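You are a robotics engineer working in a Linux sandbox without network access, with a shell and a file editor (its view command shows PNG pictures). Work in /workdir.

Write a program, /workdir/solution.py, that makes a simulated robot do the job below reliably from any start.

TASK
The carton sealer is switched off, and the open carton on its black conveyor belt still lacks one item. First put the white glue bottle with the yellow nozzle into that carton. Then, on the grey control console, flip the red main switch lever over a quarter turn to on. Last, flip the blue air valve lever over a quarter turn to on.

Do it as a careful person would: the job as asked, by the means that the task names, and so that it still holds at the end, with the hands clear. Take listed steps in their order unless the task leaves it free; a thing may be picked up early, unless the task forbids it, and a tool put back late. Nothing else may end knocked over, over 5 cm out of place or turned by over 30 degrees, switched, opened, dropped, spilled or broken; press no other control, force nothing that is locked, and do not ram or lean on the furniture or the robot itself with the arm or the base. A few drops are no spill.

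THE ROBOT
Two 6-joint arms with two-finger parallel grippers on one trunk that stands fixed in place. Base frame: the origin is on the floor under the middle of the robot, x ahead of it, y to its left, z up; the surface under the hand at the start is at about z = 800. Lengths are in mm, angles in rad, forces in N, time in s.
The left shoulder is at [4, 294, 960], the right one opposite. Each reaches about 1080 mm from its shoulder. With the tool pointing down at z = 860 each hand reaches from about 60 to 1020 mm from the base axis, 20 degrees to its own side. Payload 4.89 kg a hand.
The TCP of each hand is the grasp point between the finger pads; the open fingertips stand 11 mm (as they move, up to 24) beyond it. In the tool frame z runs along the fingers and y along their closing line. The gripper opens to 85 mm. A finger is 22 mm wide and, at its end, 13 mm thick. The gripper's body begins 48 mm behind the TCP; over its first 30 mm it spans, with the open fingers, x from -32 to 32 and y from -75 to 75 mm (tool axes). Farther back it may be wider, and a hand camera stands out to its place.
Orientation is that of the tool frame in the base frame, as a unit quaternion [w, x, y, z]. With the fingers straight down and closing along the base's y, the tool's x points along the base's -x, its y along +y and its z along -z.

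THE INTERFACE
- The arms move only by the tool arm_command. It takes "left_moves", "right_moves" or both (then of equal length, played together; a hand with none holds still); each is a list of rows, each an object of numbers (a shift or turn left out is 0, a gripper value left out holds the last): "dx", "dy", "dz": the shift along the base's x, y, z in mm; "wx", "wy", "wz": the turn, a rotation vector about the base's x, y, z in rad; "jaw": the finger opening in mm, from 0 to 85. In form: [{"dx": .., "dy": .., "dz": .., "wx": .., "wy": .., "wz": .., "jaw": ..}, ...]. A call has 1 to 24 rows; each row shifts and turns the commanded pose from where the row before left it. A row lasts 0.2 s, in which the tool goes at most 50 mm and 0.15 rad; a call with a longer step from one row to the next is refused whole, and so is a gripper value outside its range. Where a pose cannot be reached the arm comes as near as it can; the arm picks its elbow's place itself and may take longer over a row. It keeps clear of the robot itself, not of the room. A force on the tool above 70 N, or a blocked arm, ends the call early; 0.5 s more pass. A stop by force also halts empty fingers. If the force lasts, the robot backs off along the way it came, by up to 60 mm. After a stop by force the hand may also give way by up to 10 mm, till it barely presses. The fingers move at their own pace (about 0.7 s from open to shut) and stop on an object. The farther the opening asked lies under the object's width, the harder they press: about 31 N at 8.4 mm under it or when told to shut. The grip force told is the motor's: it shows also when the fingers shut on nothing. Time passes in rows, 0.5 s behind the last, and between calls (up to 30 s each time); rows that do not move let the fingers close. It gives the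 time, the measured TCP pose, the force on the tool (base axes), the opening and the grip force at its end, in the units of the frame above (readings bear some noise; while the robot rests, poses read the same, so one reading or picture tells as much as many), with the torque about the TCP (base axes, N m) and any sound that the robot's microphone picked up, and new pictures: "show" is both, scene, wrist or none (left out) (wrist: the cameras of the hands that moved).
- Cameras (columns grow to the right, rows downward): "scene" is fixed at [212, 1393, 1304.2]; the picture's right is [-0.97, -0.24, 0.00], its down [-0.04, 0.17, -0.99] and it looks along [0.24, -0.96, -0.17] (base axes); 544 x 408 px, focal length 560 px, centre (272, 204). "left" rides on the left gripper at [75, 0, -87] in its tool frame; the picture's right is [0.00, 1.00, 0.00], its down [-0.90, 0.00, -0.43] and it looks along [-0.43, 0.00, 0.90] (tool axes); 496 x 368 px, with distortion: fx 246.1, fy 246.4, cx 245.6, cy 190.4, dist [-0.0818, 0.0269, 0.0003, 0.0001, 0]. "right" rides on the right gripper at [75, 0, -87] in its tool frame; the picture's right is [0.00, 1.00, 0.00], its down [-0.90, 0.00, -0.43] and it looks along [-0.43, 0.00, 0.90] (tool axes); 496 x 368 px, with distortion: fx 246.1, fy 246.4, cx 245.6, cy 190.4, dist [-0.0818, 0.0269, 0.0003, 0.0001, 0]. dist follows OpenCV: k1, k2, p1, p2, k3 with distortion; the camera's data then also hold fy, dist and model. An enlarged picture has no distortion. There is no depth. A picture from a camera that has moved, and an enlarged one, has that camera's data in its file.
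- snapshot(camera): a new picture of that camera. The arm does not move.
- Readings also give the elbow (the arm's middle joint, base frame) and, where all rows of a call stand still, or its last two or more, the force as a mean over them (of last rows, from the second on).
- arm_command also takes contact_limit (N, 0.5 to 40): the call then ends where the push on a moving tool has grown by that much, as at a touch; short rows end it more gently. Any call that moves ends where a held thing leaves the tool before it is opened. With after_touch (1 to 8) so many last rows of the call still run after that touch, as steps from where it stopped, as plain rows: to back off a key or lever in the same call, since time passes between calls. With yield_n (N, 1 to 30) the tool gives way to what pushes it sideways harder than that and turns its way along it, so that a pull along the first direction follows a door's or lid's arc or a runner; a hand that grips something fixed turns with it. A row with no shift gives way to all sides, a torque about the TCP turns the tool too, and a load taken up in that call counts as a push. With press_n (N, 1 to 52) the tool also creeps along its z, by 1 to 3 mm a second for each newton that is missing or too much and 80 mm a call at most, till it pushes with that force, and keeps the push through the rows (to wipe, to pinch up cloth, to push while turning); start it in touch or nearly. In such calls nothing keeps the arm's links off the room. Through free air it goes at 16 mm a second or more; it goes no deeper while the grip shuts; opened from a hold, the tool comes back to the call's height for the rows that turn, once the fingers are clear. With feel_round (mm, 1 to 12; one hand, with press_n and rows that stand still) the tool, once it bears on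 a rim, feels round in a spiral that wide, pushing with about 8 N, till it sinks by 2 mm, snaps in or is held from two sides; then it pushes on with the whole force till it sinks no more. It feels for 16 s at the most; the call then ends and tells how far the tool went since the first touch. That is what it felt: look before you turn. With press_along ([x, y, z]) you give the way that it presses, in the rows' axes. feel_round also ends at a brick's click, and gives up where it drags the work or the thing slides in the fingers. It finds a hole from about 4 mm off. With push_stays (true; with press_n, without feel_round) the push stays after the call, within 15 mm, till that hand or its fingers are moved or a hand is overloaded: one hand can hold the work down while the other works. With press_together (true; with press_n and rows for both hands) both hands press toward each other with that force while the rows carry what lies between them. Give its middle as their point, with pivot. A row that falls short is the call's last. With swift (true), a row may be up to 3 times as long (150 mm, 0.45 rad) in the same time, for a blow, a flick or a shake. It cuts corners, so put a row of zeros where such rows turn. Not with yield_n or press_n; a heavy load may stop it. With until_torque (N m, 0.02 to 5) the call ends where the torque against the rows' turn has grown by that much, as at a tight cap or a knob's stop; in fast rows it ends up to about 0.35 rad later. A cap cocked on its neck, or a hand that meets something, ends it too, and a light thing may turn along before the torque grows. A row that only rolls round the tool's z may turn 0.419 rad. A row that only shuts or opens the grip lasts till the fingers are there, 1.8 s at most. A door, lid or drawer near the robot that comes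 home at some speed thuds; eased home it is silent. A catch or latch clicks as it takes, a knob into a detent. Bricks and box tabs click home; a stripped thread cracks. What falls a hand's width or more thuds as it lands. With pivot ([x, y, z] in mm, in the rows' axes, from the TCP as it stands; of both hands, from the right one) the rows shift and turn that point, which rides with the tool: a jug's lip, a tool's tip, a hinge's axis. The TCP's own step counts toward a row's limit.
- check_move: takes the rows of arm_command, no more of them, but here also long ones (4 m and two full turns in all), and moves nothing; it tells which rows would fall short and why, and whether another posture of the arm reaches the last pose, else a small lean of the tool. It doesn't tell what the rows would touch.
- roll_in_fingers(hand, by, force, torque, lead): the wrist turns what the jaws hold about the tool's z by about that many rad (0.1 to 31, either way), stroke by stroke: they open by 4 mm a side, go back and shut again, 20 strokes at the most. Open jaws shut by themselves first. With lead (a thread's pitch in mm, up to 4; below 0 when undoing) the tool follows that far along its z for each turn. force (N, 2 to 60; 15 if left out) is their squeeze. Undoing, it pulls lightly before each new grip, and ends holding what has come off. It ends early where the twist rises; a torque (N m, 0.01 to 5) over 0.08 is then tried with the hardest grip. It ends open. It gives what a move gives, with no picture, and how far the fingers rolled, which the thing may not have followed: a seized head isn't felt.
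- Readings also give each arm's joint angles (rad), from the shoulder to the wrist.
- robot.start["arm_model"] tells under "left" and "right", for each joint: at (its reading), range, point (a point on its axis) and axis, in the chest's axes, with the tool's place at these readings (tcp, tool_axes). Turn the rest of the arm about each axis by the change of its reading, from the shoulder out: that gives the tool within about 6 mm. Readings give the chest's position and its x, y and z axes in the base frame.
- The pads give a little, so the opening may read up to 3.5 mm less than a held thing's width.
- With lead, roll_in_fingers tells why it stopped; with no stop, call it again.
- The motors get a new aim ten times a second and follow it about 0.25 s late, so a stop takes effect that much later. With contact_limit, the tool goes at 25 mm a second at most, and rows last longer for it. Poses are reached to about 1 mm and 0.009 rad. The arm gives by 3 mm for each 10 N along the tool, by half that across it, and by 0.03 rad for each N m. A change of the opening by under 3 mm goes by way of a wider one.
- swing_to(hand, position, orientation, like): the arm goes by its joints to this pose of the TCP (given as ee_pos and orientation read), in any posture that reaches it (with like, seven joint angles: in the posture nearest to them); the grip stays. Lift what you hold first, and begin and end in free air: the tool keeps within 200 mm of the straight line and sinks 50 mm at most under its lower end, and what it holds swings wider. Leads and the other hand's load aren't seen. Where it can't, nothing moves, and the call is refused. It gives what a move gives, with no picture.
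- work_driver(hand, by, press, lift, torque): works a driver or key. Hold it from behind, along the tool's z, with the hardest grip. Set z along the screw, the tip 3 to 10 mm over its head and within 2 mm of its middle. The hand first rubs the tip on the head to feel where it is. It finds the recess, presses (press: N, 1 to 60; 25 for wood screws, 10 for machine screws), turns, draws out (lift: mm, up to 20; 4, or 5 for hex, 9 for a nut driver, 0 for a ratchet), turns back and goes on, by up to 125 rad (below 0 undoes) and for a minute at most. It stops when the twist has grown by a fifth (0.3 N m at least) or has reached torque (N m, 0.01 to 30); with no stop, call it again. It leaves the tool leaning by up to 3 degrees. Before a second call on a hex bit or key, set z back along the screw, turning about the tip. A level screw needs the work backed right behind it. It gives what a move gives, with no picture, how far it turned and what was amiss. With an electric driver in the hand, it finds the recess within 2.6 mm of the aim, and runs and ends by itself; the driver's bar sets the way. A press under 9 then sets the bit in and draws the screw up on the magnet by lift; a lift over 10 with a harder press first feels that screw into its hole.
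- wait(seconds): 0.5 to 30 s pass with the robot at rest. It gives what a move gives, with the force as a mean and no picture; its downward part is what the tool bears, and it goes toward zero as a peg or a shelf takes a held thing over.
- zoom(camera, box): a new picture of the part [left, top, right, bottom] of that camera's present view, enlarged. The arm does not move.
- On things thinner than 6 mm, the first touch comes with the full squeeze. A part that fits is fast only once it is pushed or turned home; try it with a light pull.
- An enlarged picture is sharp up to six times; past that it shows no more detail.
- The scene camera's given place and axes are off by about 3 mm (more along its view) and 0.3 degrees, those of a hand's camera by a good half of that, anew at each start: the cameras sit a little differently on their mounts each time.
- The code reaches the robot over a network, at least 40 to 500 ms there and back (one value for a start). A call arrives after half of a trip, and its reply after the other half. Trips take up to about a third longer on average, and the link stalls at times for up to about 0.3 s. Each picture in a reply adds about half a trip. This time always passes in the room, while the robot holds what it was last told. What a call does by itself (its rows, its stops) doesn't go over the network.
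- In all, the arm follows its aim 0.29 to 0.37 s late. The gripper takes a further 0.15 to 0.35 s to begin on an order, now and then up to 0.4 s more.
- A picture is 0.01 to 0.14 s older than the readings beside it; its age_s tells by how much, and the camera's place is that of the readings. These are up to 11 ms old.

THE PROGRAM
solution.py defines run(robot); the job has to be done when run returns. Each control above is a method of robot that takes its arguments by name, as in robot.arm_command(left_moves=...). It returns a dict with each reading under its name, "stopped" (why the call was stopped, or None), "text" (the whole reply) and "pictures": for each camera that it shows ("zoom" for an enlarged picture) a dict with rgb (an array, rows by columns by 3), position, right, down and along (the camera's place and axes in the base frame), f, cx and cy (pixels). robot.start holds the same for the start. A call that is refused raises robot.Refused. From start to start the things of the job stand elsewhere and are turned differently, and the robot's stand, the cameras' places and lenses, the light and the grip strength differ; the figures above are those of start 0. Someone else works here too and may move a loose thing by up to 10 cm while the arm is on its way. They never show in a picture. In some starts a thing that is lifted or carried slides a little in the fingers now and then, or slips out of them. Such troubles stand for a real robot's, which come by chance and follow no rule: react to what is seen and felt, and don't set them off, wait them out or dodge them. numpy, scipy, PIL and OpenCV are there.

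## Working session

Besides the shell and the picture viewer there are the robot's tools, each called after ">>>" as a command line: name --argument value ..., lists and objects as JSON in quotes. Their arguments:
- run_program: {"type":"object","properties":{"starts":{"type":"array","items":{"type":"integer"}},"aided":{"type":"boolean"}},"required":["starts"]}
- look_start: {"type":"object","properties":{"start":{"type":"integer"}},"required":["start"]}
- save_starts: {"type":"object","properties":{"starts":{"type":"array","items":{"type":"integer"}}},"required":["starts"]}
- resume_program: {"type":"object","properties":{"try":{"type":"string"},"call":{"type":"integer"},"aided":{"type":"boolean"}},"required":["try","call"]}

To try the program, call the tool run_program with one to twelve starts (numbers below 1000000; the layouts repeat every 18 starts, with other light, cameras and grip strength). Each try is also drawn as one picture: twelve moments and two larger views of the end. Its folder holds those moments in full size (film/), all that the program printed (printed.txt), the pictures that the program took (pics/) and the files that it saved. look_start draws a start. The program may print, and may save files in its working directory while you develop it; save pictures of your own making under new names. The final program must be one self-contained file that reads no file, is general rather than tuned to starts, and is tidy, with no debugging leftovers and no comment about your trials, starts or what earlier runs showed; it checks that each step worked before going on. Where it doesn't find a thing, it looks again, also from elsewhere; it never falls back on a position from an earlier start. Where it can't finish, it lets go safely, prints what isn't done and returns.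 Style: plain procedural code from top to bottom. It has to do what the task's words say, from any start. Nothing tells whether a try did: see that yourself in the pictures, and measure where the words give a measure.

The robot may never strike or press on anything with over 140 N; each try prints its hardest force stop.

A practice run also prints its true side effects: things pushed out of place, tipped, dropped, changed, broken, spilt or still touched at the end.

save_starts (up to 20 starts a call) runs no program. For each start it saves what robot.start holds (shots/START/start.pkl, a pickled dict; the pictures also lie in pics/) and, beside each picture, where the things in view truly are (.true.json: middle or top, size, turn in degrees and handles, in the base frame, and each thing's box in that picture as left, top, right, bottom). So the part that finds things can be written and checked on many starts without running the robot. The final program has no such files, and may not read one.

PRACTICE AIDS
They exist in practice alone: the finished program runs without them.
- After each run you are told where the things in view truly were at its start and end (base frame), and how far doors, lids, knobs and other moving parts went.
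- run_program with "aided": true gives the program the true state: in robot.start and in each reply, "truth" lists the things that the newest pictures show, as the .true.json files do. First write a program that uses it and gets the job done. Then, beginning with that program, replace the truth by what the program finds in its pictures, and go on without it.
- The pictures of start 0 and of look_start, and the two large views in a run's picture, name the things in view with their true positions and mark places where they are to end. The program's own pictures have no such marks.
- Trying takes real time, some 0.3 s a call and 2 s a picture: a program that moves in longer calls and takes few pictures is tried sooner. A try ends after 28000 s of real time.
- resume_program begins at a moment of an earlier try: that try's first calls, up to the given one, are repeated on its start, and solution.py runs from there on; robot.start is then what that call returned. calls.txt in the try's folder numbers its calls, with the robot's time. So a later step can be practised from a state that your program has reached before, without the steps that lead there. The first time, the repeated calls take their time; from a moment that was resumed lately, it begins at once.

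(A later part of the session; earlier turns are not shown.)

View /workdir/view/a.png

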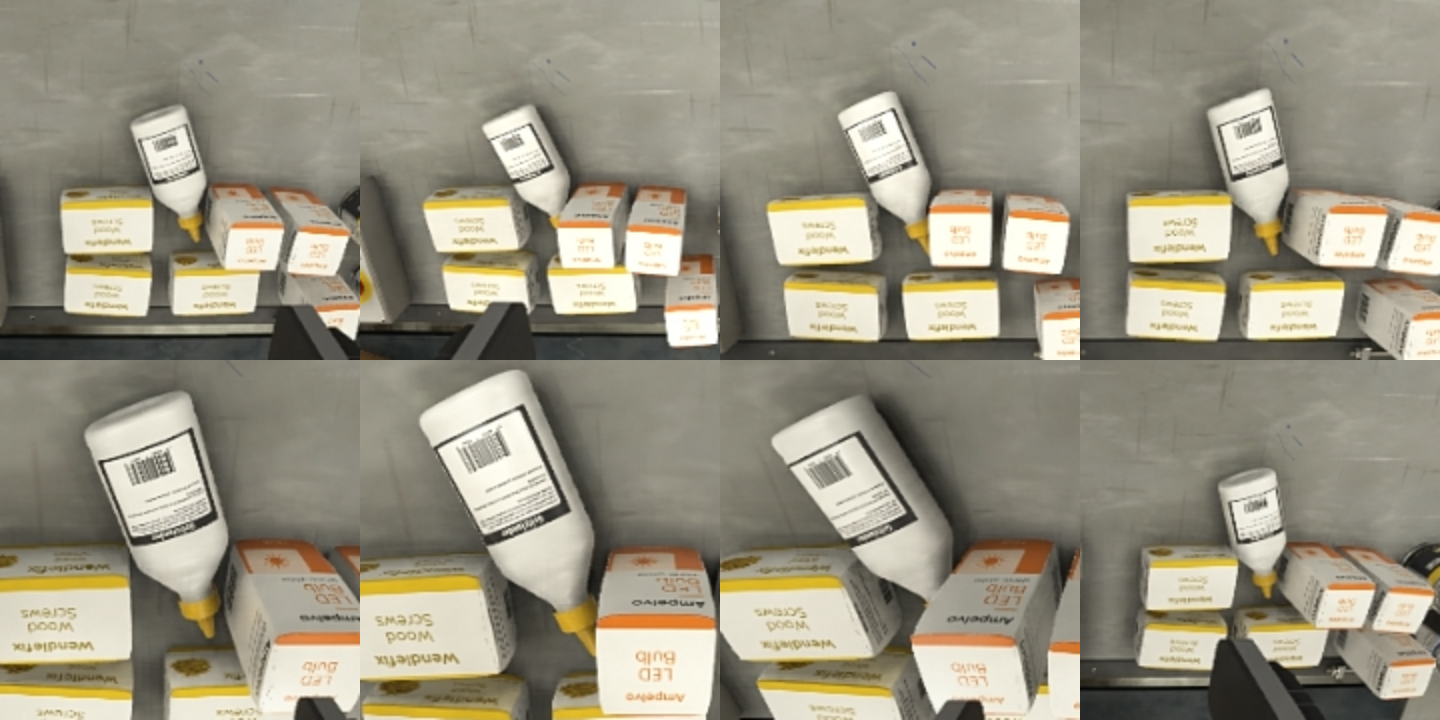

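```bash
cd /workdir && ls && cat mk.sh && wc -l src/*.py && cat src/a_head.py src/e_cam.py
```

```text
body.py
body_lever.py
data.py
dev.py
drop.py
exp.py
feas.py
geo.py
ik.py
kin.py
layouts.json
lg.py
lib_dev.py
log.txt
mk.sh
mont.py
pics
runs
shots
slips.py
solution.py
src
start0
summ.py
tcarton.py
tplan.py
v.py
view
cat src/*.py > solution.py
[ "$1" = final ] || cat dev.py $1 >> solution.py
python3 -c "exec(open('solution.py').read())"
   42 src/a_head.py
  132 src/b_kin.py
   76 src/c_plan.py
  107 src/d_move.py
  132 src/e_cam.py
  241 src/f_find.py
  252 src/g_job.py
  982 total
"""Put the glue bottle into the open carton on the belt, then turn on the main switch and the air valve.

Lengths are in mm and angles in rad, in the robot's base frame.
"""
import itertools

import cv2
import numpy as np
from scipy import ndimage
from scipy.optimize import least_squares, minimize
from scipy.spatial.transform import Rotation

UP = np.array([0.0, 0.0, 1.0])
BENCH_Z = 800.0

# Boxes are (middle, axes as rows, half sizes): the bench, and the layer over it that loose things may fill.
BENCH = ([700, 0, BENCH_Z - 110], np.eye(3), [500, 1500, 100])
BENCH_THINGS = ([700, 0, BENCH_Z + 80], np.eye(3), [500, 1500, 80])

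# The arms: the right one mirrors the left one.
SIDE = {"left": 1.0, "right": -1.0}
SHOULDER = np.array([60.0, 420.0, 960.0])
UPPER_ARM, FOREARM, WRIST_OFFSET, WRIST_LINK, TOOL_LENGTH = 425.0, 392.0, 134.0, 100.0, 242.0
JOINT_LOW = np.array([-2.9, -1.6, 0.2, -1.1, -2.9, -3.0])
JOINT_HIGH = np.array([2.9, 1.9, 2.75, 4.7, 2.9, 3.0])
PARKING = {"left": ((400, 680, 1400), -0.75), "right": ((400, -400, 1400), 0.75)}  # TCP and heading

# The bottle, measured from its foot.
BOTTLE_HEIGHT, CAP_HEIGHT, CAP_WIDTH = 175.0, 141.0, 28.0
CAP_ON_PADS = 11.0  # how far beyond the TCP the middle of the cap is held

# The carton. Each side: outward direction, distance, half length, height of the fold, inward lean of the flap.
CARTON_FLOOR, CARTON_RIM, FLAP_LENGTH = 814.0, 1178.0, 116.0
CARTON_SIDES = (((1, 0), 179.0, 117.0, 1057.0, 0.30), ((-1, 0), 179.0, 117.0, 1057.0, 0.05),
                ((0, 1), 118.5, 178.0, 1062.0, -0.05), ((0, -1), 118.5, 178.0, 1062.0, -0.035))


# The levers: the height of the console's face, and that of the TCP when it grips a bar.
LEVER_FOOT, LEVER_GRIP = 860.0, 896.0

# From the main switch: the corner of the sealer's guard, and the bare strip of bench before the console.
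GUARD_CORNER, BARE_BENCH = np.array([-80.0, -405.0]), np.array([-255.0, 20.0])

# ---------------------------------------------------------------- pictures

# Middle hue and its spread in degrees, least saturation, least brightness.
COLOURS = {"yellow": (53, 16, 0.33, 0.15), "brown": (28, 11, 0.26, 0.03),
           "red": (0, 18, 0.22, 0.12), "blue": (222, 20, 0.22, 0.10)}


def coloured(picture, name):
    """1 where the picture has this colour, after taking out the camera's colour cast."""
    if "hsv" not in picture:
        rgb = cv2.GaussianBlur(np.asarray(picture["rgb"], np.float32) / 255, (0, 0), 0.6)
        high, low = rgb.max(2), rgb.min(2)
        grey = (low > 0.7 * high) & (high > 0.25) & (high < 0.95)
        if grey.mean() > 0.03:
            cast = np.median(rgb[grey] / rgb[grey].mean(1, keepdims=True), axis=0)
            rgb = rgb / cast
        picture["hsv"] = cv2.cvtColor(rgb, cv2.COLOR_RGB2HSV)
    if name not in picture:
        hue, saturation, value = np.moveaxis(picture["hsv"], 2, 0)
        middle, spread, least_saturation, least_value = COLOURS[name]
        near = np.abs((hue - middle + 180) % 360 - 180) < spread
        picture[name] = (near & (saturation > least_saturation) & (value > least_value)).astype(np.float32)
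    return picture[name]


def blobs(mask, least, most):
    """Middles of the mask's patches of this many pixels."""
    _, _, stats, middles = cv2.connectedComponentsWithStats(mask.astype(np.uint8))
    return [middle for middle, area in zip(middles[1:], stats[1:, cv2.CC_STAT_AREA]) if least <= area <= most]


def project(picture, points):
    """Pixels (column, row) of points in the base frame; NaN behind the camera."""
    offset = np.asarray(points, float) - picture["position"]
    depth = offset @ picture["along"]
    depth = np.where(depth > 10, depth, np.nan)
    x, y = offset @ picture["right"] / depth, offset @ picture["down"] / depth
    k1, k2, p1, p2, k3 = picture.get("dist", np.zeros(5))
    r2 = np.minimum(x * x + y * y, 2.5)
    gain = 1 + r2 * (k1 + r2 * (k2 + r2 * k3))
    x, y = x * gain + 2 * p1 * x * y + p2 * (r2 + 2 * x * x), y * gain + p1 * (r2 + 2 * y * y) + 2 * p2 * x * y
    return np.stack([picture["cx"] + picture["f"] * x, picture["cy"] + picture.get("fy", picture["f"]) * y], -1) - 0.5


def at_height(picture, pixel, z):
    """The point at height z that this pixel shows."""
    lens = np.array([[picture["f"], 0, picture["cx"] - 0.5],
                     [0, picture.get("fy", picture["f"]), picture["cy"] - 0.5], [0, 0, 1]])
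    distortion = np.asarray(picture.get("dist", np.zeros(5)), float)
    x, y = cv2.undistortPoints(np.array([[pixel]], float), lens, distortion)[0, 0]
    line = np.asarray(picture["along"]) + x * np.asarray(picture["right"]) + y * np.asarray(picture["down"])
    return picture["position"] + line * (z - picture["position"][2]) / min(line[2], -1e-3)


def sample(picture, image, points, outside=0.0):
    """The values of an image made from the picture, where it shows these points."""
    pixels = np.nan_to_num(project(picture, points), nan=-9.0)
    return ndimage.map_coordinates(image, [pixels[..., 1], pixels[..., 0]], order=1, cval=outside)


def uncovered(picture):
    """1 where the robot's arms do not hide the room."""
    if "uncovered" not in picture:
        mask = np.ones(picture["rgb"].shape[:2], np.float32)
        for middles, radii in picture["arms"]:
            depths = (middles[0] - picture["position"]) @ picture["along"]
            for pixel, radius, depth in zip(project(picture, middles[0]), radii, depths):
                if depth > radius + 25 and np.abs(pixel).max() < 5000:
                    size = picture["f"] * (radius + 0.012 * depth) / depth
                    cv2.circle(mask, (int(pixel[0]), int(pixel[1])), int(size), 0, -1)
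        picture["uncovered"] = mask
    return picture["uncovered"]


def outline(picture, points):
    """1 inside the convex outline of these points."""
    mask = np.zeros(picture["rgb"].shape[:2], np.float32)
    return cv2.fillConvexPoly(mask, cv2.convexHull(np.nan_to_num(project(picture, points)).astype(np.int32)), 1)


def rings(*profile):
    """Points round the z axis, at the given (radius, height) pairs."""
    angles = np.linspace(0, 2 * np.pi, 20, endpoint=False)
    return np.array([(radius * np.cos(a), radius * np.sin(a), z) for radius, z in profile for a in angles])


def match(picture, colour, parts, counted=None):
    """How well the outline of some convex parts (arrays of points) agrees with a patch of colour: 0 to 1."""
    mask = coloured(picture, colour)
    corners = [project(picture, part) for part in parts]
    every = np.vstack(corners)
    if not np.isfinite(every).all():
        return 0.0
    margin = 2 + 0.25 * np.ptp(every, axis=0).min()
    low = np.maximum(every.min(0) - margin, 0).astype(int)
    high = np.minimum(every.max(0) + margin + 1, mask.shape[::-1]).astype(int)
    if (high - low).min() < 2:
        return 0.0
    fine = np.zeros(4 * (high - low)[::-1], np.uint8)
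    for pixels in corners:
        cv2.fillConvexPoly(fine, cv2.convexHull((64 * (pixels - low) + 24).astype(np.int32)), 255, shift=4)
    drawn = cv2.resize(fine, None, fx=0.25, fy=0.25, interpolation=cv2.INTER_AREA) / 255
    window = np.s_[low[1]:high[1], low[0]:high[0]]
    seen = mask[window]
    if counted is not None:
        drawn, seen = drawn * counted[window], seen * counted[window]
    both = (drawn * seen).sum()
    return both / (drawn.sum() + seen.sum() - both + 1)


def edge_match(picture, points):
    """The share of a convex thing's outline that runs along an edge in the picture."""
    if "slopes" not in picture:
        light = np.log(np.asarray(picture["rgb"], np.float32).mean(2) + 25)
        picture["slopes"] = [ndimage.gaussian_filter(light, 1.1, order) for order in ((0, 1), (1, 0))]
    hull = cv2.convexHull(np.nan_to_num(project(picture, points)).astype(np.float32))[:, 0]
    hull = np.vstack([hull, hull[:1]])
    run = np.r_[0, np.cumsum(np.linalg.norm(np.diff(hull, axis=0), axis=1))]
    x, y = (np.interp(np.linspace(0, run[-1], 70), run, hull[:, i]) for i in (0, 1))
    heading = np.arctan2(np.gradient(y), np.gradient(x))
    dx, dy = (ndimage.map_coordinates(slope, [y, x], order=1) for slope in picture["slopes"])
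    across, along = dx * np.sin(heading) - dy * np.cos(heading), dx * np.cos(heading) + dy * np.sin(heading)
    return np.mean(np.maximum(np.abs(across) - 1.5 * np.abs(along), 0) / (np.hypot(dx, dy) + 0.02))


def climb(score, guess, steps):
    """The values near the guess that score best, and that score."""
    simplex = np.vstack([np.zeros(len(steps)), np.eye(len(steps))])
    found = minimize(lambda x: -score(guess + x * steps), simplex[0], method="Nelder-Mead",
                     options=dict(initial_simplex=simplex, xatol=0.03, fatol=1e-3, maxfev=250))
    return guess + found.x * steps, -found.fun
```

```bash
cd /workdir && cat src/f_find.py
```

```text
# ---------------------------------------------------------------- finding the carton

def box_corners(middle, axes, half):
    signs = np.array([(x, y, z) for x in (-1, 1) for y in (-1, 1) for z in (-1, 1)])
    return middle + (signs * half) @ np.array(axes)


CARTON_BOXES = [box_corners(*panel) for panel in carton_panels([0, 0, 0])]
CARTON_PARTS = [np.vstack(CARTON_BOXES[::2])] + CARTON_BOXES[1::2]
CARTON_EDGES = np.vstack([middle + half[1] * axes[1] + np.linspace(-0.98, 0.98, 40)[:, None] * half[0] * axes[0]
                          for middle, axes, half in carton_panels([0, 0, 0])[1::2]])


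def placed(points, pose):
    """Points of a thing that stands at (x, y, turn)."""
    return points @ turn(UP, pose[2]).T + [pose[0], pose[1], 0]


def carton_match(picture, carton, counted):
    return match(picture, "brown", [placed(part, carton) for part in CARTON_PARTS], counted)


def on_belt(picture, carton):
    """Whether the surface round the carton is the black belt."""
    ground = placed(np.vstack([rings((radius, BENCH_Z)) for radius in range(140, 300, 20)]), carton)
    bare = sample(picture, uncovered(picture) * (1 - coloured(picture, "brown")), ground) > 0.9
    brightness = picture["hsv"][..., 2]
    dark = sample(picture, brightness, ground) < 0.5 * np.percentile(brightness, 85)
    return (bare & dark).sum() > 0.4 * bare.sum()


def spot_carton(picture):
    """The rough pose (x, y, turn) of the open carton on the belt, or None."""
    grid = np.array([(x, y, 1050.0) for x in range(600, 1300, 70) for y in range(-500, 900, 70)])
    places = grid[sample(picture, coloured(picture, "brown"), grid) > 0.5]
    guesses = [np.array([x, y, spin]) for x, y, _ in places if on_belt(picture, [x, y, 0])
               for spin in np.arange(0, np.pi, np.pi / 6)]
    guesses.sort(key=lambda guess: -carton_match(picture, guess, uncovered(picture)))
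    fits = [climb(lambda pose: carton_match(picture, pose, uncovered(picture)), guess, np.array([30, 30, 0.2]))
            for guess in guesses[:3]]
    fits = [(pose, score) for pose, score in fits if score > 0.6 and on_belt(picture, pose)]
    return max(fits, key=lambda fit: fit[1])[0] if fits else None


def measure_carton(pictures, rough):
    """The carton's pose from its outlines and the light cut edges of its flaps, and how well the last one fits."""
    room = placed(box_corners([0, 0, 990], np.eye(3), [225, 160, 195]), rough)
    counted = [uncovered(picture) * outline(picture, room) for picture in pictures]
    light = np.log(pictures[-1]["rgb"].max(2).astype(np.float32) + 25)
    ridges = cv2.GaussianBlur(np.minimum(cv2.morphologyEx(light, cv2.MORPH_TOPHAT, np.ones((7, 7))), 0.5), (0, 0), 1.2)

    def agreement(pose):
        return [carton_match(picture, pose, mask) for picture, mask in zip(pictures, counted)]

    def score(pose):
        return np.mean(agreement(pose)) + 0.5 * sample(pictures[-1], ridges, placed(CARTON_EDGES, pose)).mean()

    rough = climb(lambda pose: sum(agreement(pose)), rough, np.array([20, 20, 0.1]))[0]
    lengthwise = np.array([np.cos(rough[2]), np.sin(rough[2]), 0])
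    fits = [climb(score, rough + [0, 0, flip] + shift * lengthwise, np.array([6, 6, 0.03]))
            for flip in (0, np.pi) for shift in (-15, 0, 15)]
    best = max(fits, key=lambda fit: fit[1])[0]
    return best, agreement(best)[-1]


def look_into(robot, carton):
    """A picture of the carton from as nearly above it as the left arm reaches."""
    heading = heading_from_shoulder("left", carton)
    for back in range(150, 500, 25):
        tcp = np.array([carton[0] - back * np.cos(heading), carton[1] - back * np.sin(heading), 1470])
        axes = aim(heading, 0.45 + back / 520, 2.75)
        posture = posture_for("left", tcp, axes)
        if posture is not None and posture[2] > 0.4 and travel(robot, "left", tcp, axes):
            break
    return look(robot, "left")


def find_carton(robot):
    """The carton's pose, from one view of its side and one from above that agree; or None."""
    for y, heading in ((130, -0.2), (350, 0.0), (-50, -0.4), (200, -0.1), (130, -0.2)):
        travel(robot, "left", [540, y, 1450], aim(heading, 0.35))
        first = look(robot, "left")
        carton = spot_carton(first)
        if carton is not None:
            carton, score = measure_carton([first, look_into(robot, carton)], carton)
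            if score > 0.87:
                return carton
    return None


def carton_moved(robot, carton, watch):
    """Whether cardboard shows round the carton's top where the earlier pictures in watch have none."""
    surroundings = placed(box_corners([0, 0, 1095], np.eye(3), [310, 250, 95]), carton)
    for camera, before in watch.items():
        now = look(robot, camera)
        counted = uncovered(now) * uncovered(before) * outline(now, surroundings)
        new = coloured(now, "brown") * (1 - coloured(before, "brown")) * counted
        mm_per_pixel = np.linalg.norm(now["position"] - surroundings.mean(0)) / now["f"]
        if cv2.morphologyEx(new, cv2.MORPH_OPEN, np.ones((2, 2))).sum() * mm_per_pixel ** 2 > 1500:
            return True
    return False


def shows_bottle_in(picture, carton):
    """Whether the yellow cap is seen through the carton's opening."""
    rim = min(CARTON_RIM, picture["position"][2] - 1)
    least = 150 * (picture["f"] / (picture["position"][2] - CARTON_FLOOR)) ** 2
    for pixel in blobs(coloured(picture, "yellow"), least, 10000):
        passes = np.array([at_height(picture, pixel, z)[:2] for z in (rim, CARTON_FLOOR + CAP_HEIGHT)])
        if np.all(np.abs((passes - carton[:2]) @ turn(UP, carton[2])[:2, :2]) < [160, 105]):
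            return True
    return False


# ---------------------------------------------------------------- finding the bottle

CAP_PARTS = [rings((14, -7), (14.5, 9), (8, 11)), rings((7.3, 9), (3, 34))]
BODY_POINTS = np.vstack([rings((33, -138), (33, -39), (30, -31)) * [1, 0.66, 1], rings((14, -9))])


def cap_match(pictures, cap, axis):
    """How well the worst of the pictures shows the yellow cap with this middle and this direction of the nozzle."""
    across = unit(np.cross(axis, [0.3, 0.5, 0.4]))
    frame = np.array([across, np.cross(axis, across), axis])
    return min(match(picture, "yellow", [cap + part @ frame for part in CAP_PARTS]) for picture in pictures)


def spot_standing(pictures, near=None):
    """The middle of the cap of a bottle that stands on the bench, or None."""
    z = BENCH_Z + CAP_HEIGHT
    guesses = [at_height(pictures[-1], pixel, z + 5) - 5 * UP for pixel in blobs(coloured(pictures[-1], "yellow"), 40, 9000)]
    fits = [climb(lambda xy: cap_match(pictures, [*xy, z], UP), guess[:2], np.array([4.0, 4.0])) for guess in guesses
            if (near is None or np.linalg.norm(guess - near) < 130) and cap_match(pictures, guess, UP) > 0.25]
    xy, score = max(fits, key=lambda fit: fit[1], default=(None, 0))
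    return np.array([*xy, z]) if score > 0.6 else None


def bottle_frame(fallen):
    """Axes (wide way, narrow way, toward the nozzle) of a bottle at (cap x, y, z, heading, slope, roll)."""
    return Rotation.from_euler("ZYX", [fallen[3], -fallen[4], fallen[5]]).as_matrix()[:, [1, 2, 0]]


def fallen_match(pictures, fallen):
    """How well the pictures show the edges of the body and the yellow cap of a bottle in this pose."""
    frame = bottle_frame(fallen)
    body = np.mean([edge_match(picture, fallen[:3] + BODY_POINTS @ frame.T) for picture in pictures])
    return 0.65 * body + 0.35 * np.mean([cap_match([picture], fallen[:3], frame[:, 2]) for picture in pictures])


def measure_fallen(pictures, guess):
    """The best pose of the fallen bottle near a guess, and its score."""
    steps = np.array([5, 5, 5, 0.06, 0.06, 0.3])
    fits = [climb(lambda pose: fallen_match(pictures, pose), np.r_[guess[:5], roll], steps)
            for roll in np.arange(0, np.pi, np.pi / 4)]
    return climb(lambda pose: fallen_match(pictures, pose), max(fits, key=lambda fit: fit[1])[0], -steps)


def spot_fallen(pictures):
    """The pose of a bottle that lies or leans somewhere, or None."""
    first, second = (cv2.GaussianBlur(coloured(picture, "yellow"), (0, 0), 3) for picture in pictures[-2:])
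    guesses = []
    for pixel in blobs((second > 0.5) & (second >= cv2.dilate(second, np.ones((7, 7)))), 1, 500):
        line = np.linspace(*(at_height(pictures[-1], pixel, z) for z in (820, 950)), 27)
        yellow = sample(pictures[-2], first, line) - 2e-3 * np.arange(27)
        cap = line[yellow.argmax()]
        if yellow.max() > 0.4:
            slopes = (0, np.arcsin((cap[2] - 826) / CAP_HEIGHT)) if cap[2] > 845 else (0,)
            poses = [np.array([*cap, heading, slope, roll]) for heading in np.arange(0, 2 * np.pi, 0.1)
                     for slope in slopes for roll in (0, np.pi / 2)]
            guesses.append(max(((fallen_match(pictures, pose), pose) for pose in poses), key=lambda fit: fit[0]))
    fits = [measure_fallen(pictures, pose) for _, pose in sorted(guesses, key=lambda fit: -fit[0])[:2]]
    pose, score = max(fits, key=lambda fit: fit[1], default=(None, 0))
    return pose if score > 0.43 else None


def confirm_fallen(robot, fallen):
    """The fallen bottle's pose from three near views, or None if they do not bear it out."""
    middle = fallen[:3] - 50 * bottle_frame(fallen)[:, 2]
    axes = aim(0, np.clip((middle[0] - 450) / 500, -0.6, 0.3))
    views = [middle - axes @ [across, aside, 240] for across, aside in ((-80, 110), (-20, 0), (-80, -110))]
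    pictures = [look(robot, "left") for view in views if travel(robot, "left", view, axes)]
    if len(pictures) < 2:
        return None
    fallen, score = measure_fallen(pictures, fallen)
    return fallen if score > 0.5 else None


def find_bottle(robot):
    """The middle of the standing bottle's cap, or else the pose of the fallen bottle; None for what is not found."""
    pictures = []
    for x, y in ((330, 100), (330, 400), (480, 300), (480, 30), (300, -80), (260, 150), (420, 500), (420, 750)):
        travel(robot, "left", [x, y, 1300], aim(0))
        pictures = pictures[-1:] + [look(robot, "left")]
        if len(pictures) == 2:
            cap = spot_standing(pictures)
            if cap is not None:
                return cap, None
            fallen = spot_fallen(pictures)
            fallen = None if fallen is None else confirm_fallen(robot, fallen)
            if fallen is not None:
                return None, fallen
    return None, None


# ---------------------------------------------------------------- finding the levers

LEVER_PARTS = [rings((20.7, 860), (20.7, 866)), box_corners([0, 0, 878], np.eye(3), [21.5, 5.7, 12.5])]


def lever_match(pictures, colour, lever):
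    return np.mean([match(picture, colour, [placed(part, lever) for part in LEVER_PARTS]) for picture in pictures])


def measure_lever(pictures, colour, xy):
    """The pose (x, y, heading of the bar) of the lever near a place, and how well it fits."""
    guess = max((np.array([*xy[:2], heading]) for heading in np.arange(0, np.pi, np.pi / 8)),
                key=lambda lever: lever_match(pictures, colour, lever))
    return climb(lambda lever: lever_match(pictures, colour, lever), guess, np.array([3, 3, 0.15]))


def spot_levers(picture):
    """The red lever in its yellow ring and the blue one beside it, or None."""
    found = {}
    for colour in ("red", "blue"):
        places = [at_height(picture, pixel, 875) for pixel in blobs(coloured(picture, colour), 100, 5000)]
        found[colour] = [measure_lever([picture], colour, place) for place in places]
    pairs = [(min(red_score, blue_score), red, blue) for red, red_score in found["red"] for blue, blue_score in found["blue"]
             if 50 < np.linalg.norm(red[:2] - blue[:2]) < 150
             and sample(picture, coloured(picture, "yellow"), placed(rings((25, LEVER_FOOT)), red)).mean() > 0.35]
    score, red, blue = max(pairs, key=lambda pair: pair[0], default=(0, None, None))
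    return {"red": red, "blue": blue} if score > 0.6 else None


def find_levers(robot):
    for tcp in ((440, -150, 1170), (380, -280, 1200), (480, -100, 1100), (440, -150, 1300)):
        travel(robot, "right", tcp, aim(0, 0.2))
        levers = spot_levers(look(robot, "right"))
        if levers is not None:
            return levers
    return None
```

```bash
cd /workdir && cat src/g_job.py
```

```text
# ---------------------------------------------------------------- packing the bottle

LIFT = 330.0


def plan_grasp(hand, cap, release):
    """A pose for gripping the cap that lets the bottle hang upright in the release posture, or None."""
    options = []
    for spin in np.arange(0, 2 * np.pi, 0.1):
        axes = turn(UP, spin) @ tool_pose(hand, release)[1]
        tcp = cap - CAP_ON_PADS * axes[:, 2]
        low, high = (inverse(hand, tcp + height * UP, axes) for height in (0, LIFT))
        if low is not None and high is not None and high[2] > 0.4:
            options.append((abs(low[5] - 0.8 * release[5]), tcp, axes))
    return min(options, key=lambda option: option[0])[1:] if options else None


def choose_hand(cap, releases):
    """The hand that reaches the bottle and can set it lowest into the carton, or None."""
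    able = [hand for hand in SIDE if releases[hand] is not None and plan_grasp(hand, cap, releases[hand][0])]
    return min(able, key=lambda hand: releases[hand][1] + (15 if hand == "right" else 0), default=None)


def grip_cap(robot, hand, cap, release):
    """Go down on the cap, following it if it has been moved, and grip it. True if it is in the fingers."""
    tcp, axes = plan_grasp(hand, cap, release)
    set_jaw(robot, hand, 70)
    if not travel(robot, hand, tcp + 170 * UP, axes):
        return False
    for height in (170, 70, 70, 70, 70):
        move(robot, hand, [(tcp + height * UP, axes)])
        seen = spot_standing([look(robot, hand)], cap)
        if seen is None or plan_grasp(hand, seen, release) is None:
            return False
        shift, cap = np.linalg.norm(seen - cap), seen
        tcp, axes = plan_grasp(hand, cap, release) if shift > 20 else (cap - CAP_ON_PADS * axes[:, 2], axes)
        if height == 70 and shift < 5:
            break
    move(robot, hand, [(tcp + 40 * UP, axes), (tcp, axes)], 10, contact_limit=5)
    if pose_now(hand)[0][2] < tcp[2] + 8:
        seen = spot_standing([look(robot, hand)], cap)
        if seen is not None and np.linalg.norm(seen - cap) < 6 and abs(set_jaw(robot, hand, 0) - CAP_WIDTH) < 5:
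            return True
    set_jaw(robot, hand, 70)
    return False


def cap_in_hand(robot, hand, upright):
    """How far the cap sits from its place on the pads, along the bottle (upright is in tool axes); None if unseen."""
    picture = look(robot, hand)
    tcp, axes = pose_now(hand)

    def score(x):
        axis = axes @ turn([0, 1, 0], x[2]) @ upright
        return cap_match([picture], tcp + axes @ [0, x[1], CAP_ON_PADS] - x[0] * axis, axis)

    fit, agreement = climb(score, np.zeros(3), np.array([5, 2, 0.1]))
    return fit[0] if agreement > 0.5 else None


def carry(robot, hand, poses, step, upright, seat):
    """Carry the bottle through the poses. True if its cap then still sits in the fingers as it did."""
    if not move(robot, hand, poses, step) or width_now(hand) < CAP_WIDTH - 5:
        return False
    now = cap_in_hand(robot, hand, upright)
    return now is not None and now - seat < 9


def put_back(robot, hand, tcp, axes, tool):
    """Stand whatever is still in the fingers where it was picked up, and let go."""
    if width_now(hand) > 3 and np.linalg.norm(pose_now(hand)[0][:2] - tcp[:2]) > 10:
        move(robot, hand, route(hand, inverse(hand, tcp + LIFT * UP, axes), tool), 30)
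    if width_now(hand) > 3 and pose_now(hand)[0][2] > tcp[2] + 45:
        move(robot, hand, [(tcp + 45 * UP, axes)], 25)
    if width_now(hand) > 3:
        move(robot, hand, [(tcp - 2 * UP, axes)], 3, contact_limit=3)
    set_jaw(robot, hand, 70)


def bring_in(robot, hand, carton, release, watch):
    """Take the gripped bottle into the carton and let go. True if it is then seen in there."""
    tcp, axes = pose_now(hand)
    upright, cap = axes[2], np.array([0, 0, CAP_ON_PADS])
    foot = cap - CAP_HEIGHT * upright
    tool = np.vstack([hand_balls(CAP_WIDTH), bottle_balls(cap, foot)])
    postures = plan_way_out(hand, release, cap, foot, sum(obstacles.values(), []))[0]
    way = [tool_pose(hand, joints) for joints in postures]
    seat = cap_in_hand(robot, hand, upright)
    lifted = seat is not None and all(carry(robot, hand, [(tcp + height * UP, axes)], step, upright, seat)
                                      for height, step in ((40, 12), (160, 30), (LIFT, 40)))
    over_carton = lifted and move(robot, hand, route(hand, postures[-1], tool)) and width_now(hand) > 3
    if not over_carton or carton_moved(robot, carton, watch):
        put_back(robot, hand, tcp, axes, tool)
        return False
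    if move(robot, hand, way[-2:2:-1], 20):
        move(robot, hand, way[2::-1], 4, contact_limit=3)
    set_jaw(robot, hand, RELEASE_JAW)
    way = way[np.argmin([np.linalg.norm(pose[0] - pose_now(hand)[0]) for pose in way[:-1]]) + 1:]
    seen = False
    for first in range(0, len(way), 5):
        move(robot, hand, way[first:first + 5], 20)
        seen = seen or shows_bottle_in(look(robot, hand), carton)
    return seen


def grip_body(robot, fallen, leans):
    """Grip the fallen bottle's body with the left hand, leaning over the nozzle by the first angle within reach.

    Returns the lean, the tool's roll and how far from the foot it grips, or None.
    """
    set_jaw(robot, "left", 85)
    for from_foot in (70, 35, 90):
        for lean, roll in itertools.product(leans, (np.pi, 0)):
            axes = aim(fallen[3] + np.pi, lean - fallen[4], roll)
            tcp = fallen[:3] - (CAP_HEIGHT - from_foot) * bottle_frame(fallen)[:, 2]
            tcp[2] = max(tcp[2] + 6 * abs(np.sin(lean)), BENCH_Z + 27)
            near = tcp - 100 * axes[:, 2]
            if posture_for("left", tcp, axes) is not None and travel(robot, "left", near + 130 * UP, axes):
                if (move(robot, "left", [(near, axes)], 25) and move(robot, "left", [(tcp, axes)], 5, contact_limit=4)
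                        and 35 < set_jaw(robot, "left", 0) < 72):
                    return lean, roll, from_foot
                set_jaw(robot, "left", 85)
                move(robot, "left", [(near, axes), (near + 130 * UP, axes)], 20)
                break
    return None


def set_down(robot, tcp, axes):
    """Lower what the left hand holds till it rests, at most to this pose; let go and draw back."""
    if width_now("left") > 3 and move(robot, "left", [(tcp + 35 * UP, axes)], 25):
        move(robot, "left", [(tcp, axes)], 3, contact_limit=4)
    set_jaw(robot, "left", 85)
    tcp, axes = pose_now("left")
    move(robot, "left", [(tcp - 130 * axes[:, 2], axes)], 20)


def lay_along_strip(robot, fallen, spot):
    """Lay the fallen bottle on the bare strip of the bench, with its nozzle to the robot's right.

    True if it was gripped.
    """
    grip = grip_body(robot, fallen, fallen[4] + np.array([0, 0.4, -0.4, 0.75, -0.75]))
    if grip is not None:
        lean, roll, from_foot = grip
        tcp, axes = np.array([spot[0], spot[1] + 70 - from_foot, BENCH_Z + 22]), aim(np.pi / 2, lean, roll)
        if rise_to(robot, "left", 1040):
            travel(robot, "left", tcp + 220 * UP, axes)
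        set_down(robot, tcp, axes)
    return grip is not None


def stand_up(robot, fallen):
    """Raise the bottle that lies on the bare strip and stand it on its foot. True if it was gripped."""
    grip = grip_body(robot, fallen, [0.7])
    if grip is not None:
        lean, roll, from_foot = grip
        tcp, axes = pose_now("left")
        upright = aim(fallen[3] + np.pi, lean - np.pi / 2, roll)
        high = np.array([*tcp[:2], BENCH_Z + from_foot + 45])
        move(robot, "left", [(high, axes), (high, upright)], 25)
        set_down(robot, high - 52 * UP, upright)
    return grip is not None


def pack_bottle(robot, spot):
    """Get the bottle into the carton, beginning afresh after any mishap. True once it is seen in there."""
    carton, scene, releases, misses = None, None, None, 0
    for _ in range(30):
        park(robot, "right")
        cap, fallen = find_bottle(robot)
        hand, gripped = "left", False
        if fallen is not None:
            on_strip = np.linalg.norm(fallen[:2] - spot + [0, 70]) < 70 and np.sin(fallen[3]) < -0.9
            gripped = stand_up(robot, fallen) if on_strip and not misses else lay_along_strip(robot, fallen, spot)
        elif cap is not None:
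            if carton is None or carton_moved(robot, carton, {"scene": scene}):
                carton, scene = find_carton(robot), look(robot, "scene")
                if carton is None:
                    return False
                obstacles["carton"] = carton_panels(carton)
                releases = {side: plan_release(side, carton, sum(obstacles.values(), [])) for side in SIDE}
            hand = choose_hand(cap, releases)
            if hand is None:
                return False
            idle = "right" if hand == "left" else "left"
            park(robot, idle)
            watch = {"scene": scene, idle: look(robot, idle)}
            gripped = grip_cap(robot, hand, cap, releases[hand][0])
            if gripped and bring_in(robot, hand, carton, releases[hand][0], watch):
                return True
        elif carton is not None and shows_bottle_in(look_into(robot, carton), carton):
            return True
        rise_to(robot, hand, 1120)
        misses = 0 if gripped else misses + 1
        if misses == 4:
            break
    return False


# ---------------------------------------------------------------- turning the levers

def turn_on(robot, colour, lever):
    """Turn a lever a quarter turn clockwise. True if it is then seen to stand so."""
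    off = lever[2] % np.pi
    set_jaw(robot, "right", 36)
    fits = []
    for heading in (off - np.pi, off):  # from opposite sides, so that the camera's own offset cancels
        travel(robot, "right", [*lever[:2], 975], aim(heading))
        fit, score = measure_lever([look(robot, "right")], colour, lever)
        if score > 0.65:
            fits.append([*fit[:2], off + (fit[2] - off + np.pi / 2) % np.pi - np.pi / 2])
    if not fits:
        return False
    lever = np.mean(fits, axis=0)
    off = lever[2]
    on, heading = off - np.pi / 2, off
    for _ in range(3):
        above, grip = np.array([*lever[:2], 975]), np.array([*lever[:2], LEVER_GRIP])
        move(robot, "right", [(grip + 30 * UP, aim(heading))])
        if move(robot, "right", [(grip, aim(heading))], 8, contact_limit=8) and abs(set_jaw(robot, "right", 0) - 12) < 5:
            move(robot, "right", [(grip, aim(on + 0.2))], 25)
            play(robot, "right", [{"wz": -0.02}] * 16, until_torque=0.4)
        set_jaw(robot, "right", 36)
        rise_to(robot, "right", LEVER_GRIP + 40)
        move(robot, "right", [(above, aim(on))])
        now, score = measure_lever([look(robot, "right")], colour, lever)
        heading = on + (now[2] - on + 0.5) % np.pi - 0.5
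        if score > 0.65 and abs(heading - on) < 0.1:
            return True
    return False


def run(robot):
    note(robot.start)
    obstacles.clear()
    undone = ["the glue bottle is not in the carton", "the main switch is not on", "the air valve is not on"]
    levers = find_levers(robot)
    if levers is not None:
        corner = levers["red"][:2] + GUARD_CORNER
        obstacles["guard"] = [([corner[0] + 500, corner[1] - 500, 1300], np.eye(3), [500, 500, 700])]
        if pack_bottle(robot, levers["red"][:2] + BARE_BENCH):
            undone.pop(0)
            park(robot, "left")
            for colour in ("red", "blue"):
                if not turn_on(robot, colour, levers[colour]):
                    break
                undone.pop(0)
    for hand in SIDE:
        rise_to(robot, hand, 1120)
        park(robot, hand)
    print("Not done: " + "; ".join(undone) + "." if undone else "Done.")
```

```bash
cd /workdir && cat src/b_kin.py src/c_plan.py src/d_move.py
```

```text
# ---------------------------------------------------------------- geometry of the arms

def turn(axis, angle):
    return Rotation.from_rotvec(np.asarray(axis, float) * angle).as_matrix()


def unit(v):
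    return np.asarray(v, float) / np.linalg.norm(v)


def aim(heading, tilt=0.0, roll=0.0):
    """Tool axes: fingers down, tilted toward the heading, then rolled about their own line."""
    return turn(UP, heading) @ turn([0, -1, 0], tilt) @ np.diag([-1.0, 1.0, -1.0]) @ turn(UP, roll)


def heading_from_shoulder(hand, point):
    return np.arctan2(point[1] - SHOULDER[1] * SIDE[hand], point[0] - SHOULDER[0])


def forward(hand, joints):
    """TCPs, tool axes and the arm's skeleton for an array of postures."""
    q1, q2, q3, q4, q5, q6 = np.atleast_2d(joints).T[:, :, None]
    out = np.hstack([np.cos(q1), -np.sin(q1), 0 * q1])
    side = np.hstack([np.sin(q1), np.cos(q1), 0 * q1])
    elbow = SHOULDER + UPPER_ARM * (out * np.sin(q2) + UP * np.cos(q2))
    wrist1 = elbow + FOREARM * (out * np.sin(q2 + q3) + UP * np.cos(q2 + q3)) - 7 * side
    pitch = q2 + q3 - q4
    link = out * np.cos(pitch) - UP * np.sin(pitch)
    normal = out * np.sin(pitch) + UP * np.cos(pitch)
    wrist2 = wrist1 - (WRIST_OFFSET - 7) * side
    wrist3 = wrist2 + WRIST_LINK * link
    z = -side * np.cos(q5) - normal * np.sin(q5)
    x = -link * np.cos(q6) - (side * np.sin(q5) - normal * np.cos(q5)) * np.sin(q6)
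    mirror = np.array([1.0, SIDE[hand], 1.0])
    axes = np.stack([x * mirror, np.cross(z, x) * mirror * SIDE[hand], z * mirror], -1)
    skeleton = [v * mirror for v in (SHOULDER + 0 * out, side, elbow, wrist1, wrist2, wrist3)]
    return (wrist3 + TOOL_LENGTH * z) * mirror, axes, skeleton


def tool_pose(hand, joints):
    tcp, axes, _ = forward(hand, joints)
    return tcp[0], axes[0]


def inverse(hand, tcp, axes):
    """The elbow-up posture for a tool pose, or None where it is out of reach."""
    mirror = np.diag([1.0, SIDE[hand], 1.0])
    x, _, z = (mirror @ axes @ mirror).T
    wrist = mirror @ np.asarray(tcp, float) - TOOL_LENGTH * z - SHOULDER
    radius = np.hypot(wrist[0], wrist[1])
    if radius < WRIST_OFFSET + 20:
        return None
    heading = np.arctan2(wrist[1], wrist[0]) + np.arcsin(WRIST_OFFSET / radius)
    out = np.array([np.cos(heading), np.sin(heading), 0.0])
    side = np.cross(UP, out)
    link = unit(np.cross(z, side))
    far, high = (wrist - WRIST_LINK * link) @ out, (wrist - WRIST_LINK * link)[2]
    bend = (far ** 2 + high ** 2 - UPPER_ARM ** 2 - FOREARM ** 2) / (2 * UPPER_ARM * FOREARM)
    if abs(bend) > 1:
        return None
    q3 = np.arccos(bend)
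    q2 = np.arctan2(far, high) - np.arctan2(FOREARM * np.sin(q3), UPPER_ARM + FOREARM * bend)
    q4 = (q2 + q3 - np.arctan2(-link[2], link @ out) + 1.3) % (2 * np.pi) - 1.3
    q6 = np.arctan2(x @ np.cross(z, link), -x @ link)
    joints = np.array([-heading, q2, q3, q4, np.arccos(-z @ side), q6])
    return joints if np.all((joints >= JOINT_LOW) & (joints <= JOINT_HIGH)) else None


def ball_chain(start, end, radius, count):
    return [(*point, radius) for point in np.linspace(start, end, count)]


def hand_balls(jaw):
    """Balls (x, y, z, radius) in the tool frame that cover the hand and its camera."""
    balls = ball_chain((0, 0, -262), (0, 0, -130), 41, 8) + ball_chain((0, 0, -110), (0, 0, -80), 36, 2)
    balls += [(81, 0, -101, 22), (55, 0, -113, 14), (-45, 0, -112, 18), (-45, 0, -94, 18)]
    for s in (1, -1):
        balls += ball_chain((0, s * 57, -90), (0, s * max(57, jaw / 2 + 18), -42), 19, 4)
        balls += ball_chain((0, s * (jaw / 2 + 14), -35), (0, s * (jaw / 2 + 5), 12), 14, 4)
    return np.array(balls, float)


def bottle_balls(cap, foot):
    """Balls that cover the bottle, whichever way it faces."""
    return np.array(ball_chain(foot + 0.15 * (cap - foot), foot + 0.7 * (cap - foot), 36, 5))


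def arm_balls(hand, joints, tool_balls):
    """Middles (posture, ball, xyz) and radii of the balls that cover the arm and the tool."""
    tcp, axes, (shoulder, side, elbow, wrist1, wrist2, wrist3) = forward(hand, joints)
    links = ((shoulder - 138 * side, elbow - 138 * side, 56, 6), (elbow - 138 * side, elbow, 60, 3),
             (0.85 * elbow + 0.15 * wrist1 - 6 * side, wrist1, 41, 16), (wrist1 + 20 * side, wrist2, 42, 7),
             (1.15 * wrist2 - 0.15 * wrist3, wrist3, 42, 6))
    middles = [np.linspace(a, b, count, axis=1) for a, b, _, count in links]
    middles.append(tcp[:, None] + np.einsum("nij,kj->nki", axes, tool_balls[:, :3]))
    radii = [np.full(count, radius) for _, _, radius, count in links] + [tool_balls[:, 3]]
    return np.concatenate(middles, 1), np.concatenate(radii)


def carton_panels(carton):
    """The four walls and four flaps as boxes: (middle, axes as rows, half sizes)."""
    spin = turn(UP, carton[2])
    panels = []
    for outward, distance, half, fold, lean in CARTON_SIDES:
        out = spin @ [*outward, 0]
        along = np.cross(UP, out)
        foot = np.array([carton[0], carton[1], BENCH_Z]) + distance * out
        rise = UP * np.cos(lean) - out * np.sin(lean)
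        wall = (fold - BENCH_Z) / 2
        panels.append((foot + wall * UP, [along, UP, out], [half, wall, 2.5]))
        panels.append((foot + 2 * wall * UP + rise * FLAP_LENGTH / 2, [along, rise, np.cross(along, rise)],
                       [half, FLAP_LENGTH / 2, 2.5]))
    return panels


def clearances(hand, joints, tool_balls, boxes):
    """The gap from every ball of the arm to the nearest box, for an array of postures."""
    middles, radii = arm_balls(hand, joints, tool_balls)
    centre, axes, half = (np.array([box[i] for box in boxes], float) for i in range(3))
    beyond = np.abs(np.einsum("nkbj,bij->nkbi", middles[:, :, None] - centre, axes)) - half
    distance = np.linalg.norm(np.maximum(beyond, 0), axis=-1) + np.minimum(beyond.max(-1), 0)
    return distance.min(-1) - radii


def with_slopes(function):
    """For a function of an array of points: its value and its Jacobian at one point."""
    def slopes(x):
        values = function(np.vstack([x, x + 1e-5 * np.eye(len(x))]))
        return (values[1:] - values[0]).T / 1e-5
    return (lambda x: function(x[None])[0]), slopes


# ---------------------------------------------------------------- planning the way into the carton

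LEAST_GAP, EASY_GAP = 7.0, 20.0
RELEASE_JAW = 48.0


def plan_release(hand, carton, boxes):
    """The posture that brings a bottle, hanging upright by its cap, lowest into the carton.

    Returns the posture and the height that is then left under the bottle, or None.
    """
    tool = hand_balls(RELEASE_JAW)
    spin = turn(UP, carton[2])[:2, :2]

    def cap_of(x):
        tcp, axes, _ = forward(hand, x[:, :6])
        return tcp + CAP_ON_PADS * axes[:, :, 2], axes

    def cost(x):
        cap, axes = cap_of(x)
        return (cap[:, 2] - 50 * x[:, 6] - 60 * axes[:, 2, 2] ** 2 * 0.5 + 0.3 * x[:, 5] ** 2)[:, None] / 100

    def limits(x):
        cap, axes = cap_of(x)
        inside = np.abs((cap[:, :2] - carton[:2]) @ spin)
        level = 0.02 - np.abs(axes[:, 2, 1])
        return np.column_stack([clearances(hand, x[:, :6], tool, boxes) / 100 - x[:, 6:],
                                ([130, 70] - inside) / 100, (cap[:, 2] - CAP_HEIGHT - CARTON_FLOOR + 6) / 100,
                                level, -axes[:, 2, 2] - 0.85])

    cost_at, cost_slopes = with_slopes(cost)
    limits_at, limit_slopes = with_slopes(limits)
    heading = heading_from_shoulder(hand, carton)
    near = carton[:2] - 50 * np.array([np.cos(heading), np.sin(heading)])
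    best = None
    for roll in np.linspace(-2.8, 2.8, 9):
        for height in (1030, 1110):
            seeds = (inverse(hand, [*near, height], aim(heading, tilt, roll)) for tilt in np.arange(0, 1.0, 0.1))
            seed = next((q for q in seeds if q is not None), None)
            if seed is None:
                continue
            found = minimize(lambda x: cost_at(x)[0], [*seed, LEAST_GAP / 100], jac=lambda x: cost_slopes(x)[0],
                             method="SLSQP", constraints=dict(type="ineq", fun=limits_at, jac=limit_slopes),
                             bounds=[*zip(JOINT_LOW, JOINT_HIGH), (LEAST_GAP / 100, EASY_GAP / 100)],
                             options=dict(maxiter=60, ftol=1e-4))
            if limits_at(found.x).min() > -0.005 and (best is None or found.fun < best.fun):
                best = found
    if best is None:
        return None
    return best.x[:6], cap_of(best.x[None])[0][0, 2] - CAP_HEIGHT - CARTON_FLOOR


def plan_way_out(hand, release, cap, foot, boxes):
    """Postures that lift the held bottle (cap and foot in the tool frame) from the release posture over the rim."""
    tool = np.vstack([hand_balls(RELEASE_JAW), bottle_balls(cap, foot)])
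    way = [release]
    tcp, axes = tool_pose(hand, release)
    height = tcp[2]
    while (tcp + axes @ foot)[2] < CARTON_RIM + 50 and len(way) < 40:
        height += 18
        wanted = min(EASY_GAP + 5, LEAST_GAP + 3 * len(way))

        def misfit(q):
            tcps, frames, _ = forward(hand, q)
            lean = (frames @ unit(cap - foot))[:, :2]
            return np.column_stack([tcps[:, 2] - height, 6 * lean, (q - way[-1]) * [150, 40, 40, 40, 40, 30],
                                    2 * np.maximum(0, wanted - clearances(hand, q, tool, boxes)),
                                    30 * np.maximum(0, 0.35 - q[:, 2])])

        misfit_at, misfit_slopes = with_slopes(misfit)
        seed = np.clip(way[-1], JOINT_LOW + 1e-4, JOINT_HIGH - 1e-4)
        way.append(least_squares(misfit_at, seed, misfit_slopes, (JOINT_LOW, JOINT_HIGH), max_nfev=30).x)
        tcp, axes = tool_pose(hand, way[-1])
    return np.array(way), clearances(hand, np.array(way), tool, boxes).min(1)


# ---------------------------------------------------------------- moving

latest = {}  # the newest readings
obstacles = {}  # lists of boxes, by name, that long moves keep clear of


def note(reply):
    """Keep a reply's readings, and with each of its pictures the places of the arms."""
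    latest.pop("heard", None)
    latest.update(reply)
    for picture in reply.get("pictures", {}).values():
        picture["arms"] = [arm_balls(hand, joints_now(hand), hand_balls(width_now(hand))) for hand in SIDE]
    return reply


def pose_now(hand):
    w, x, y, z = latest[hand + "_orientation"]
    return np.array(latest[hand + "_ee_pos"], float), Rotation.from_quat([x, y, z, w]).as_matrix()


def joints_now(hand):
    return np.array(latest[hand + "_joint angles"], float)[[0, 1, 3, 4, 5, 6]]


def width_now(hand):
    return latest[hand + "_width"]


def look(robot, camera):
    return note(robot.snapshot(camera=camera))["pictures"][camera]


def play(robot, hand, rows, **options):
    """Run rows, in as many calls as they need. False if a call was stopped."""
    for first in range(0, len(rows), 24):
        try:
            if note(robot.arm_command(**{hand + "_moves": rows[first:first + 24]}, **options))["stopped"]:
                return False
        except robot.Refused:
            return False
    return True


def rows_through(hand, poses, step):
    """Rows that lead from the present pose through the given ones, at most step mm at a time."""
    rows = []
    here, facing = pose_now(hand)
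    for tcp, axes in poses:
        shift, spin = tcp - here, Rotation.from_matrix(axes @ facing.T).as_rotvec()
        count = int(max(np.linalg.norm(shift) / step, np.linalg.norm(spin) / min(0.14, step / 220))) + 1
        rows += [dict(zip(("dx", "dy", "dz", "wx", "wy", "wz"), map(float, np.r_[shift, spin] / count)))] * count
        here, facing = tcp, axes
    return rows


def move(robot, hand, poses, step=45.0, **options):
    """Move through the poses. True if the hand arrived."""
    ran = play(robot, hand, rows_through(hand, poses, step), **options)
    return ran and np.linalg.norm(pose_now(hand)[0] - poses[-1][0]) < 15


def rise_to(robot, hand, z):
    tcp, axes = pose_now(hand)
    return tcp[2] >= z or move(robot, hand, [(np.array([*tcp[:2], z]), axes)], 30)


def set_jaw(robot, hand, opening):
    play(robot, hand, [{"jaw": float(opening)}, {}])
    return width_now(hand)


def joint_line(start, end):
    return np.linspace(start, end, int(np.abs((end - start) * [2.5, 2.5, 1.5, 1, 1, 1]).max() / 0.13) + 2)[1:]


def route(hand, goal, tool):
    """Poses that lead to a posture, leaning the arm back as far as is needed to pass the obstacles."""
    line = joint_line(joints_now(hand), goal)
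    arch = np.sin(np.linspace(0, np.pi, len(line) + 1))[1:, None] * [0, -1, 0, -1, 0, 0]
    ways = [line + height * arch for height in np.arange(0, 0.8, 0.05)]
    ways = [way for way in ways if way[:, 1].min() >= min(line[:, 1].min(), -0.6)]
    boxes = sum(obstacles.values(), [BENCH_THINGS])
    gaps = [np.minimum(clearances(hand, way, tool, boxes).min(1), 50).sum() for way in ways]
    best = next(way for way, gap in zip(ways, gaps) if gap > max(gaps) - 10)
    return [tool_pose(hand, joints) for joints in best]


def posture_for(hand, tcp, axes):
    """The posture for a pose, or None where it is out of reach or too near an obstacle."""
    joints = inverse(hand, tcp, axes)
    if joints is None or clearances(hand, joints, hand_balls(85), sum(obstacles.values(), [BENCH])).min() < 0:
        return None
    return joints


def travel(robot, hand, tcp, axes):
    """Take a hand to a pose through free air. True if it arrived."""
    goal = posture_for(hand, tcp, axes)
    return goal is not None and move(robot, hand, route(hand, goal, hand_balls(85)))


def park(robot, hand):
    """Draw a hand back to its own side, with its camera toward the belt."""
    tcp, heading = PARKING[hand]
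    if np.linalg.norm(pose_now(hand)[0] - tcp) > 10:
        travel(robot, hand, tcp, aim(heading, 0.8))
```

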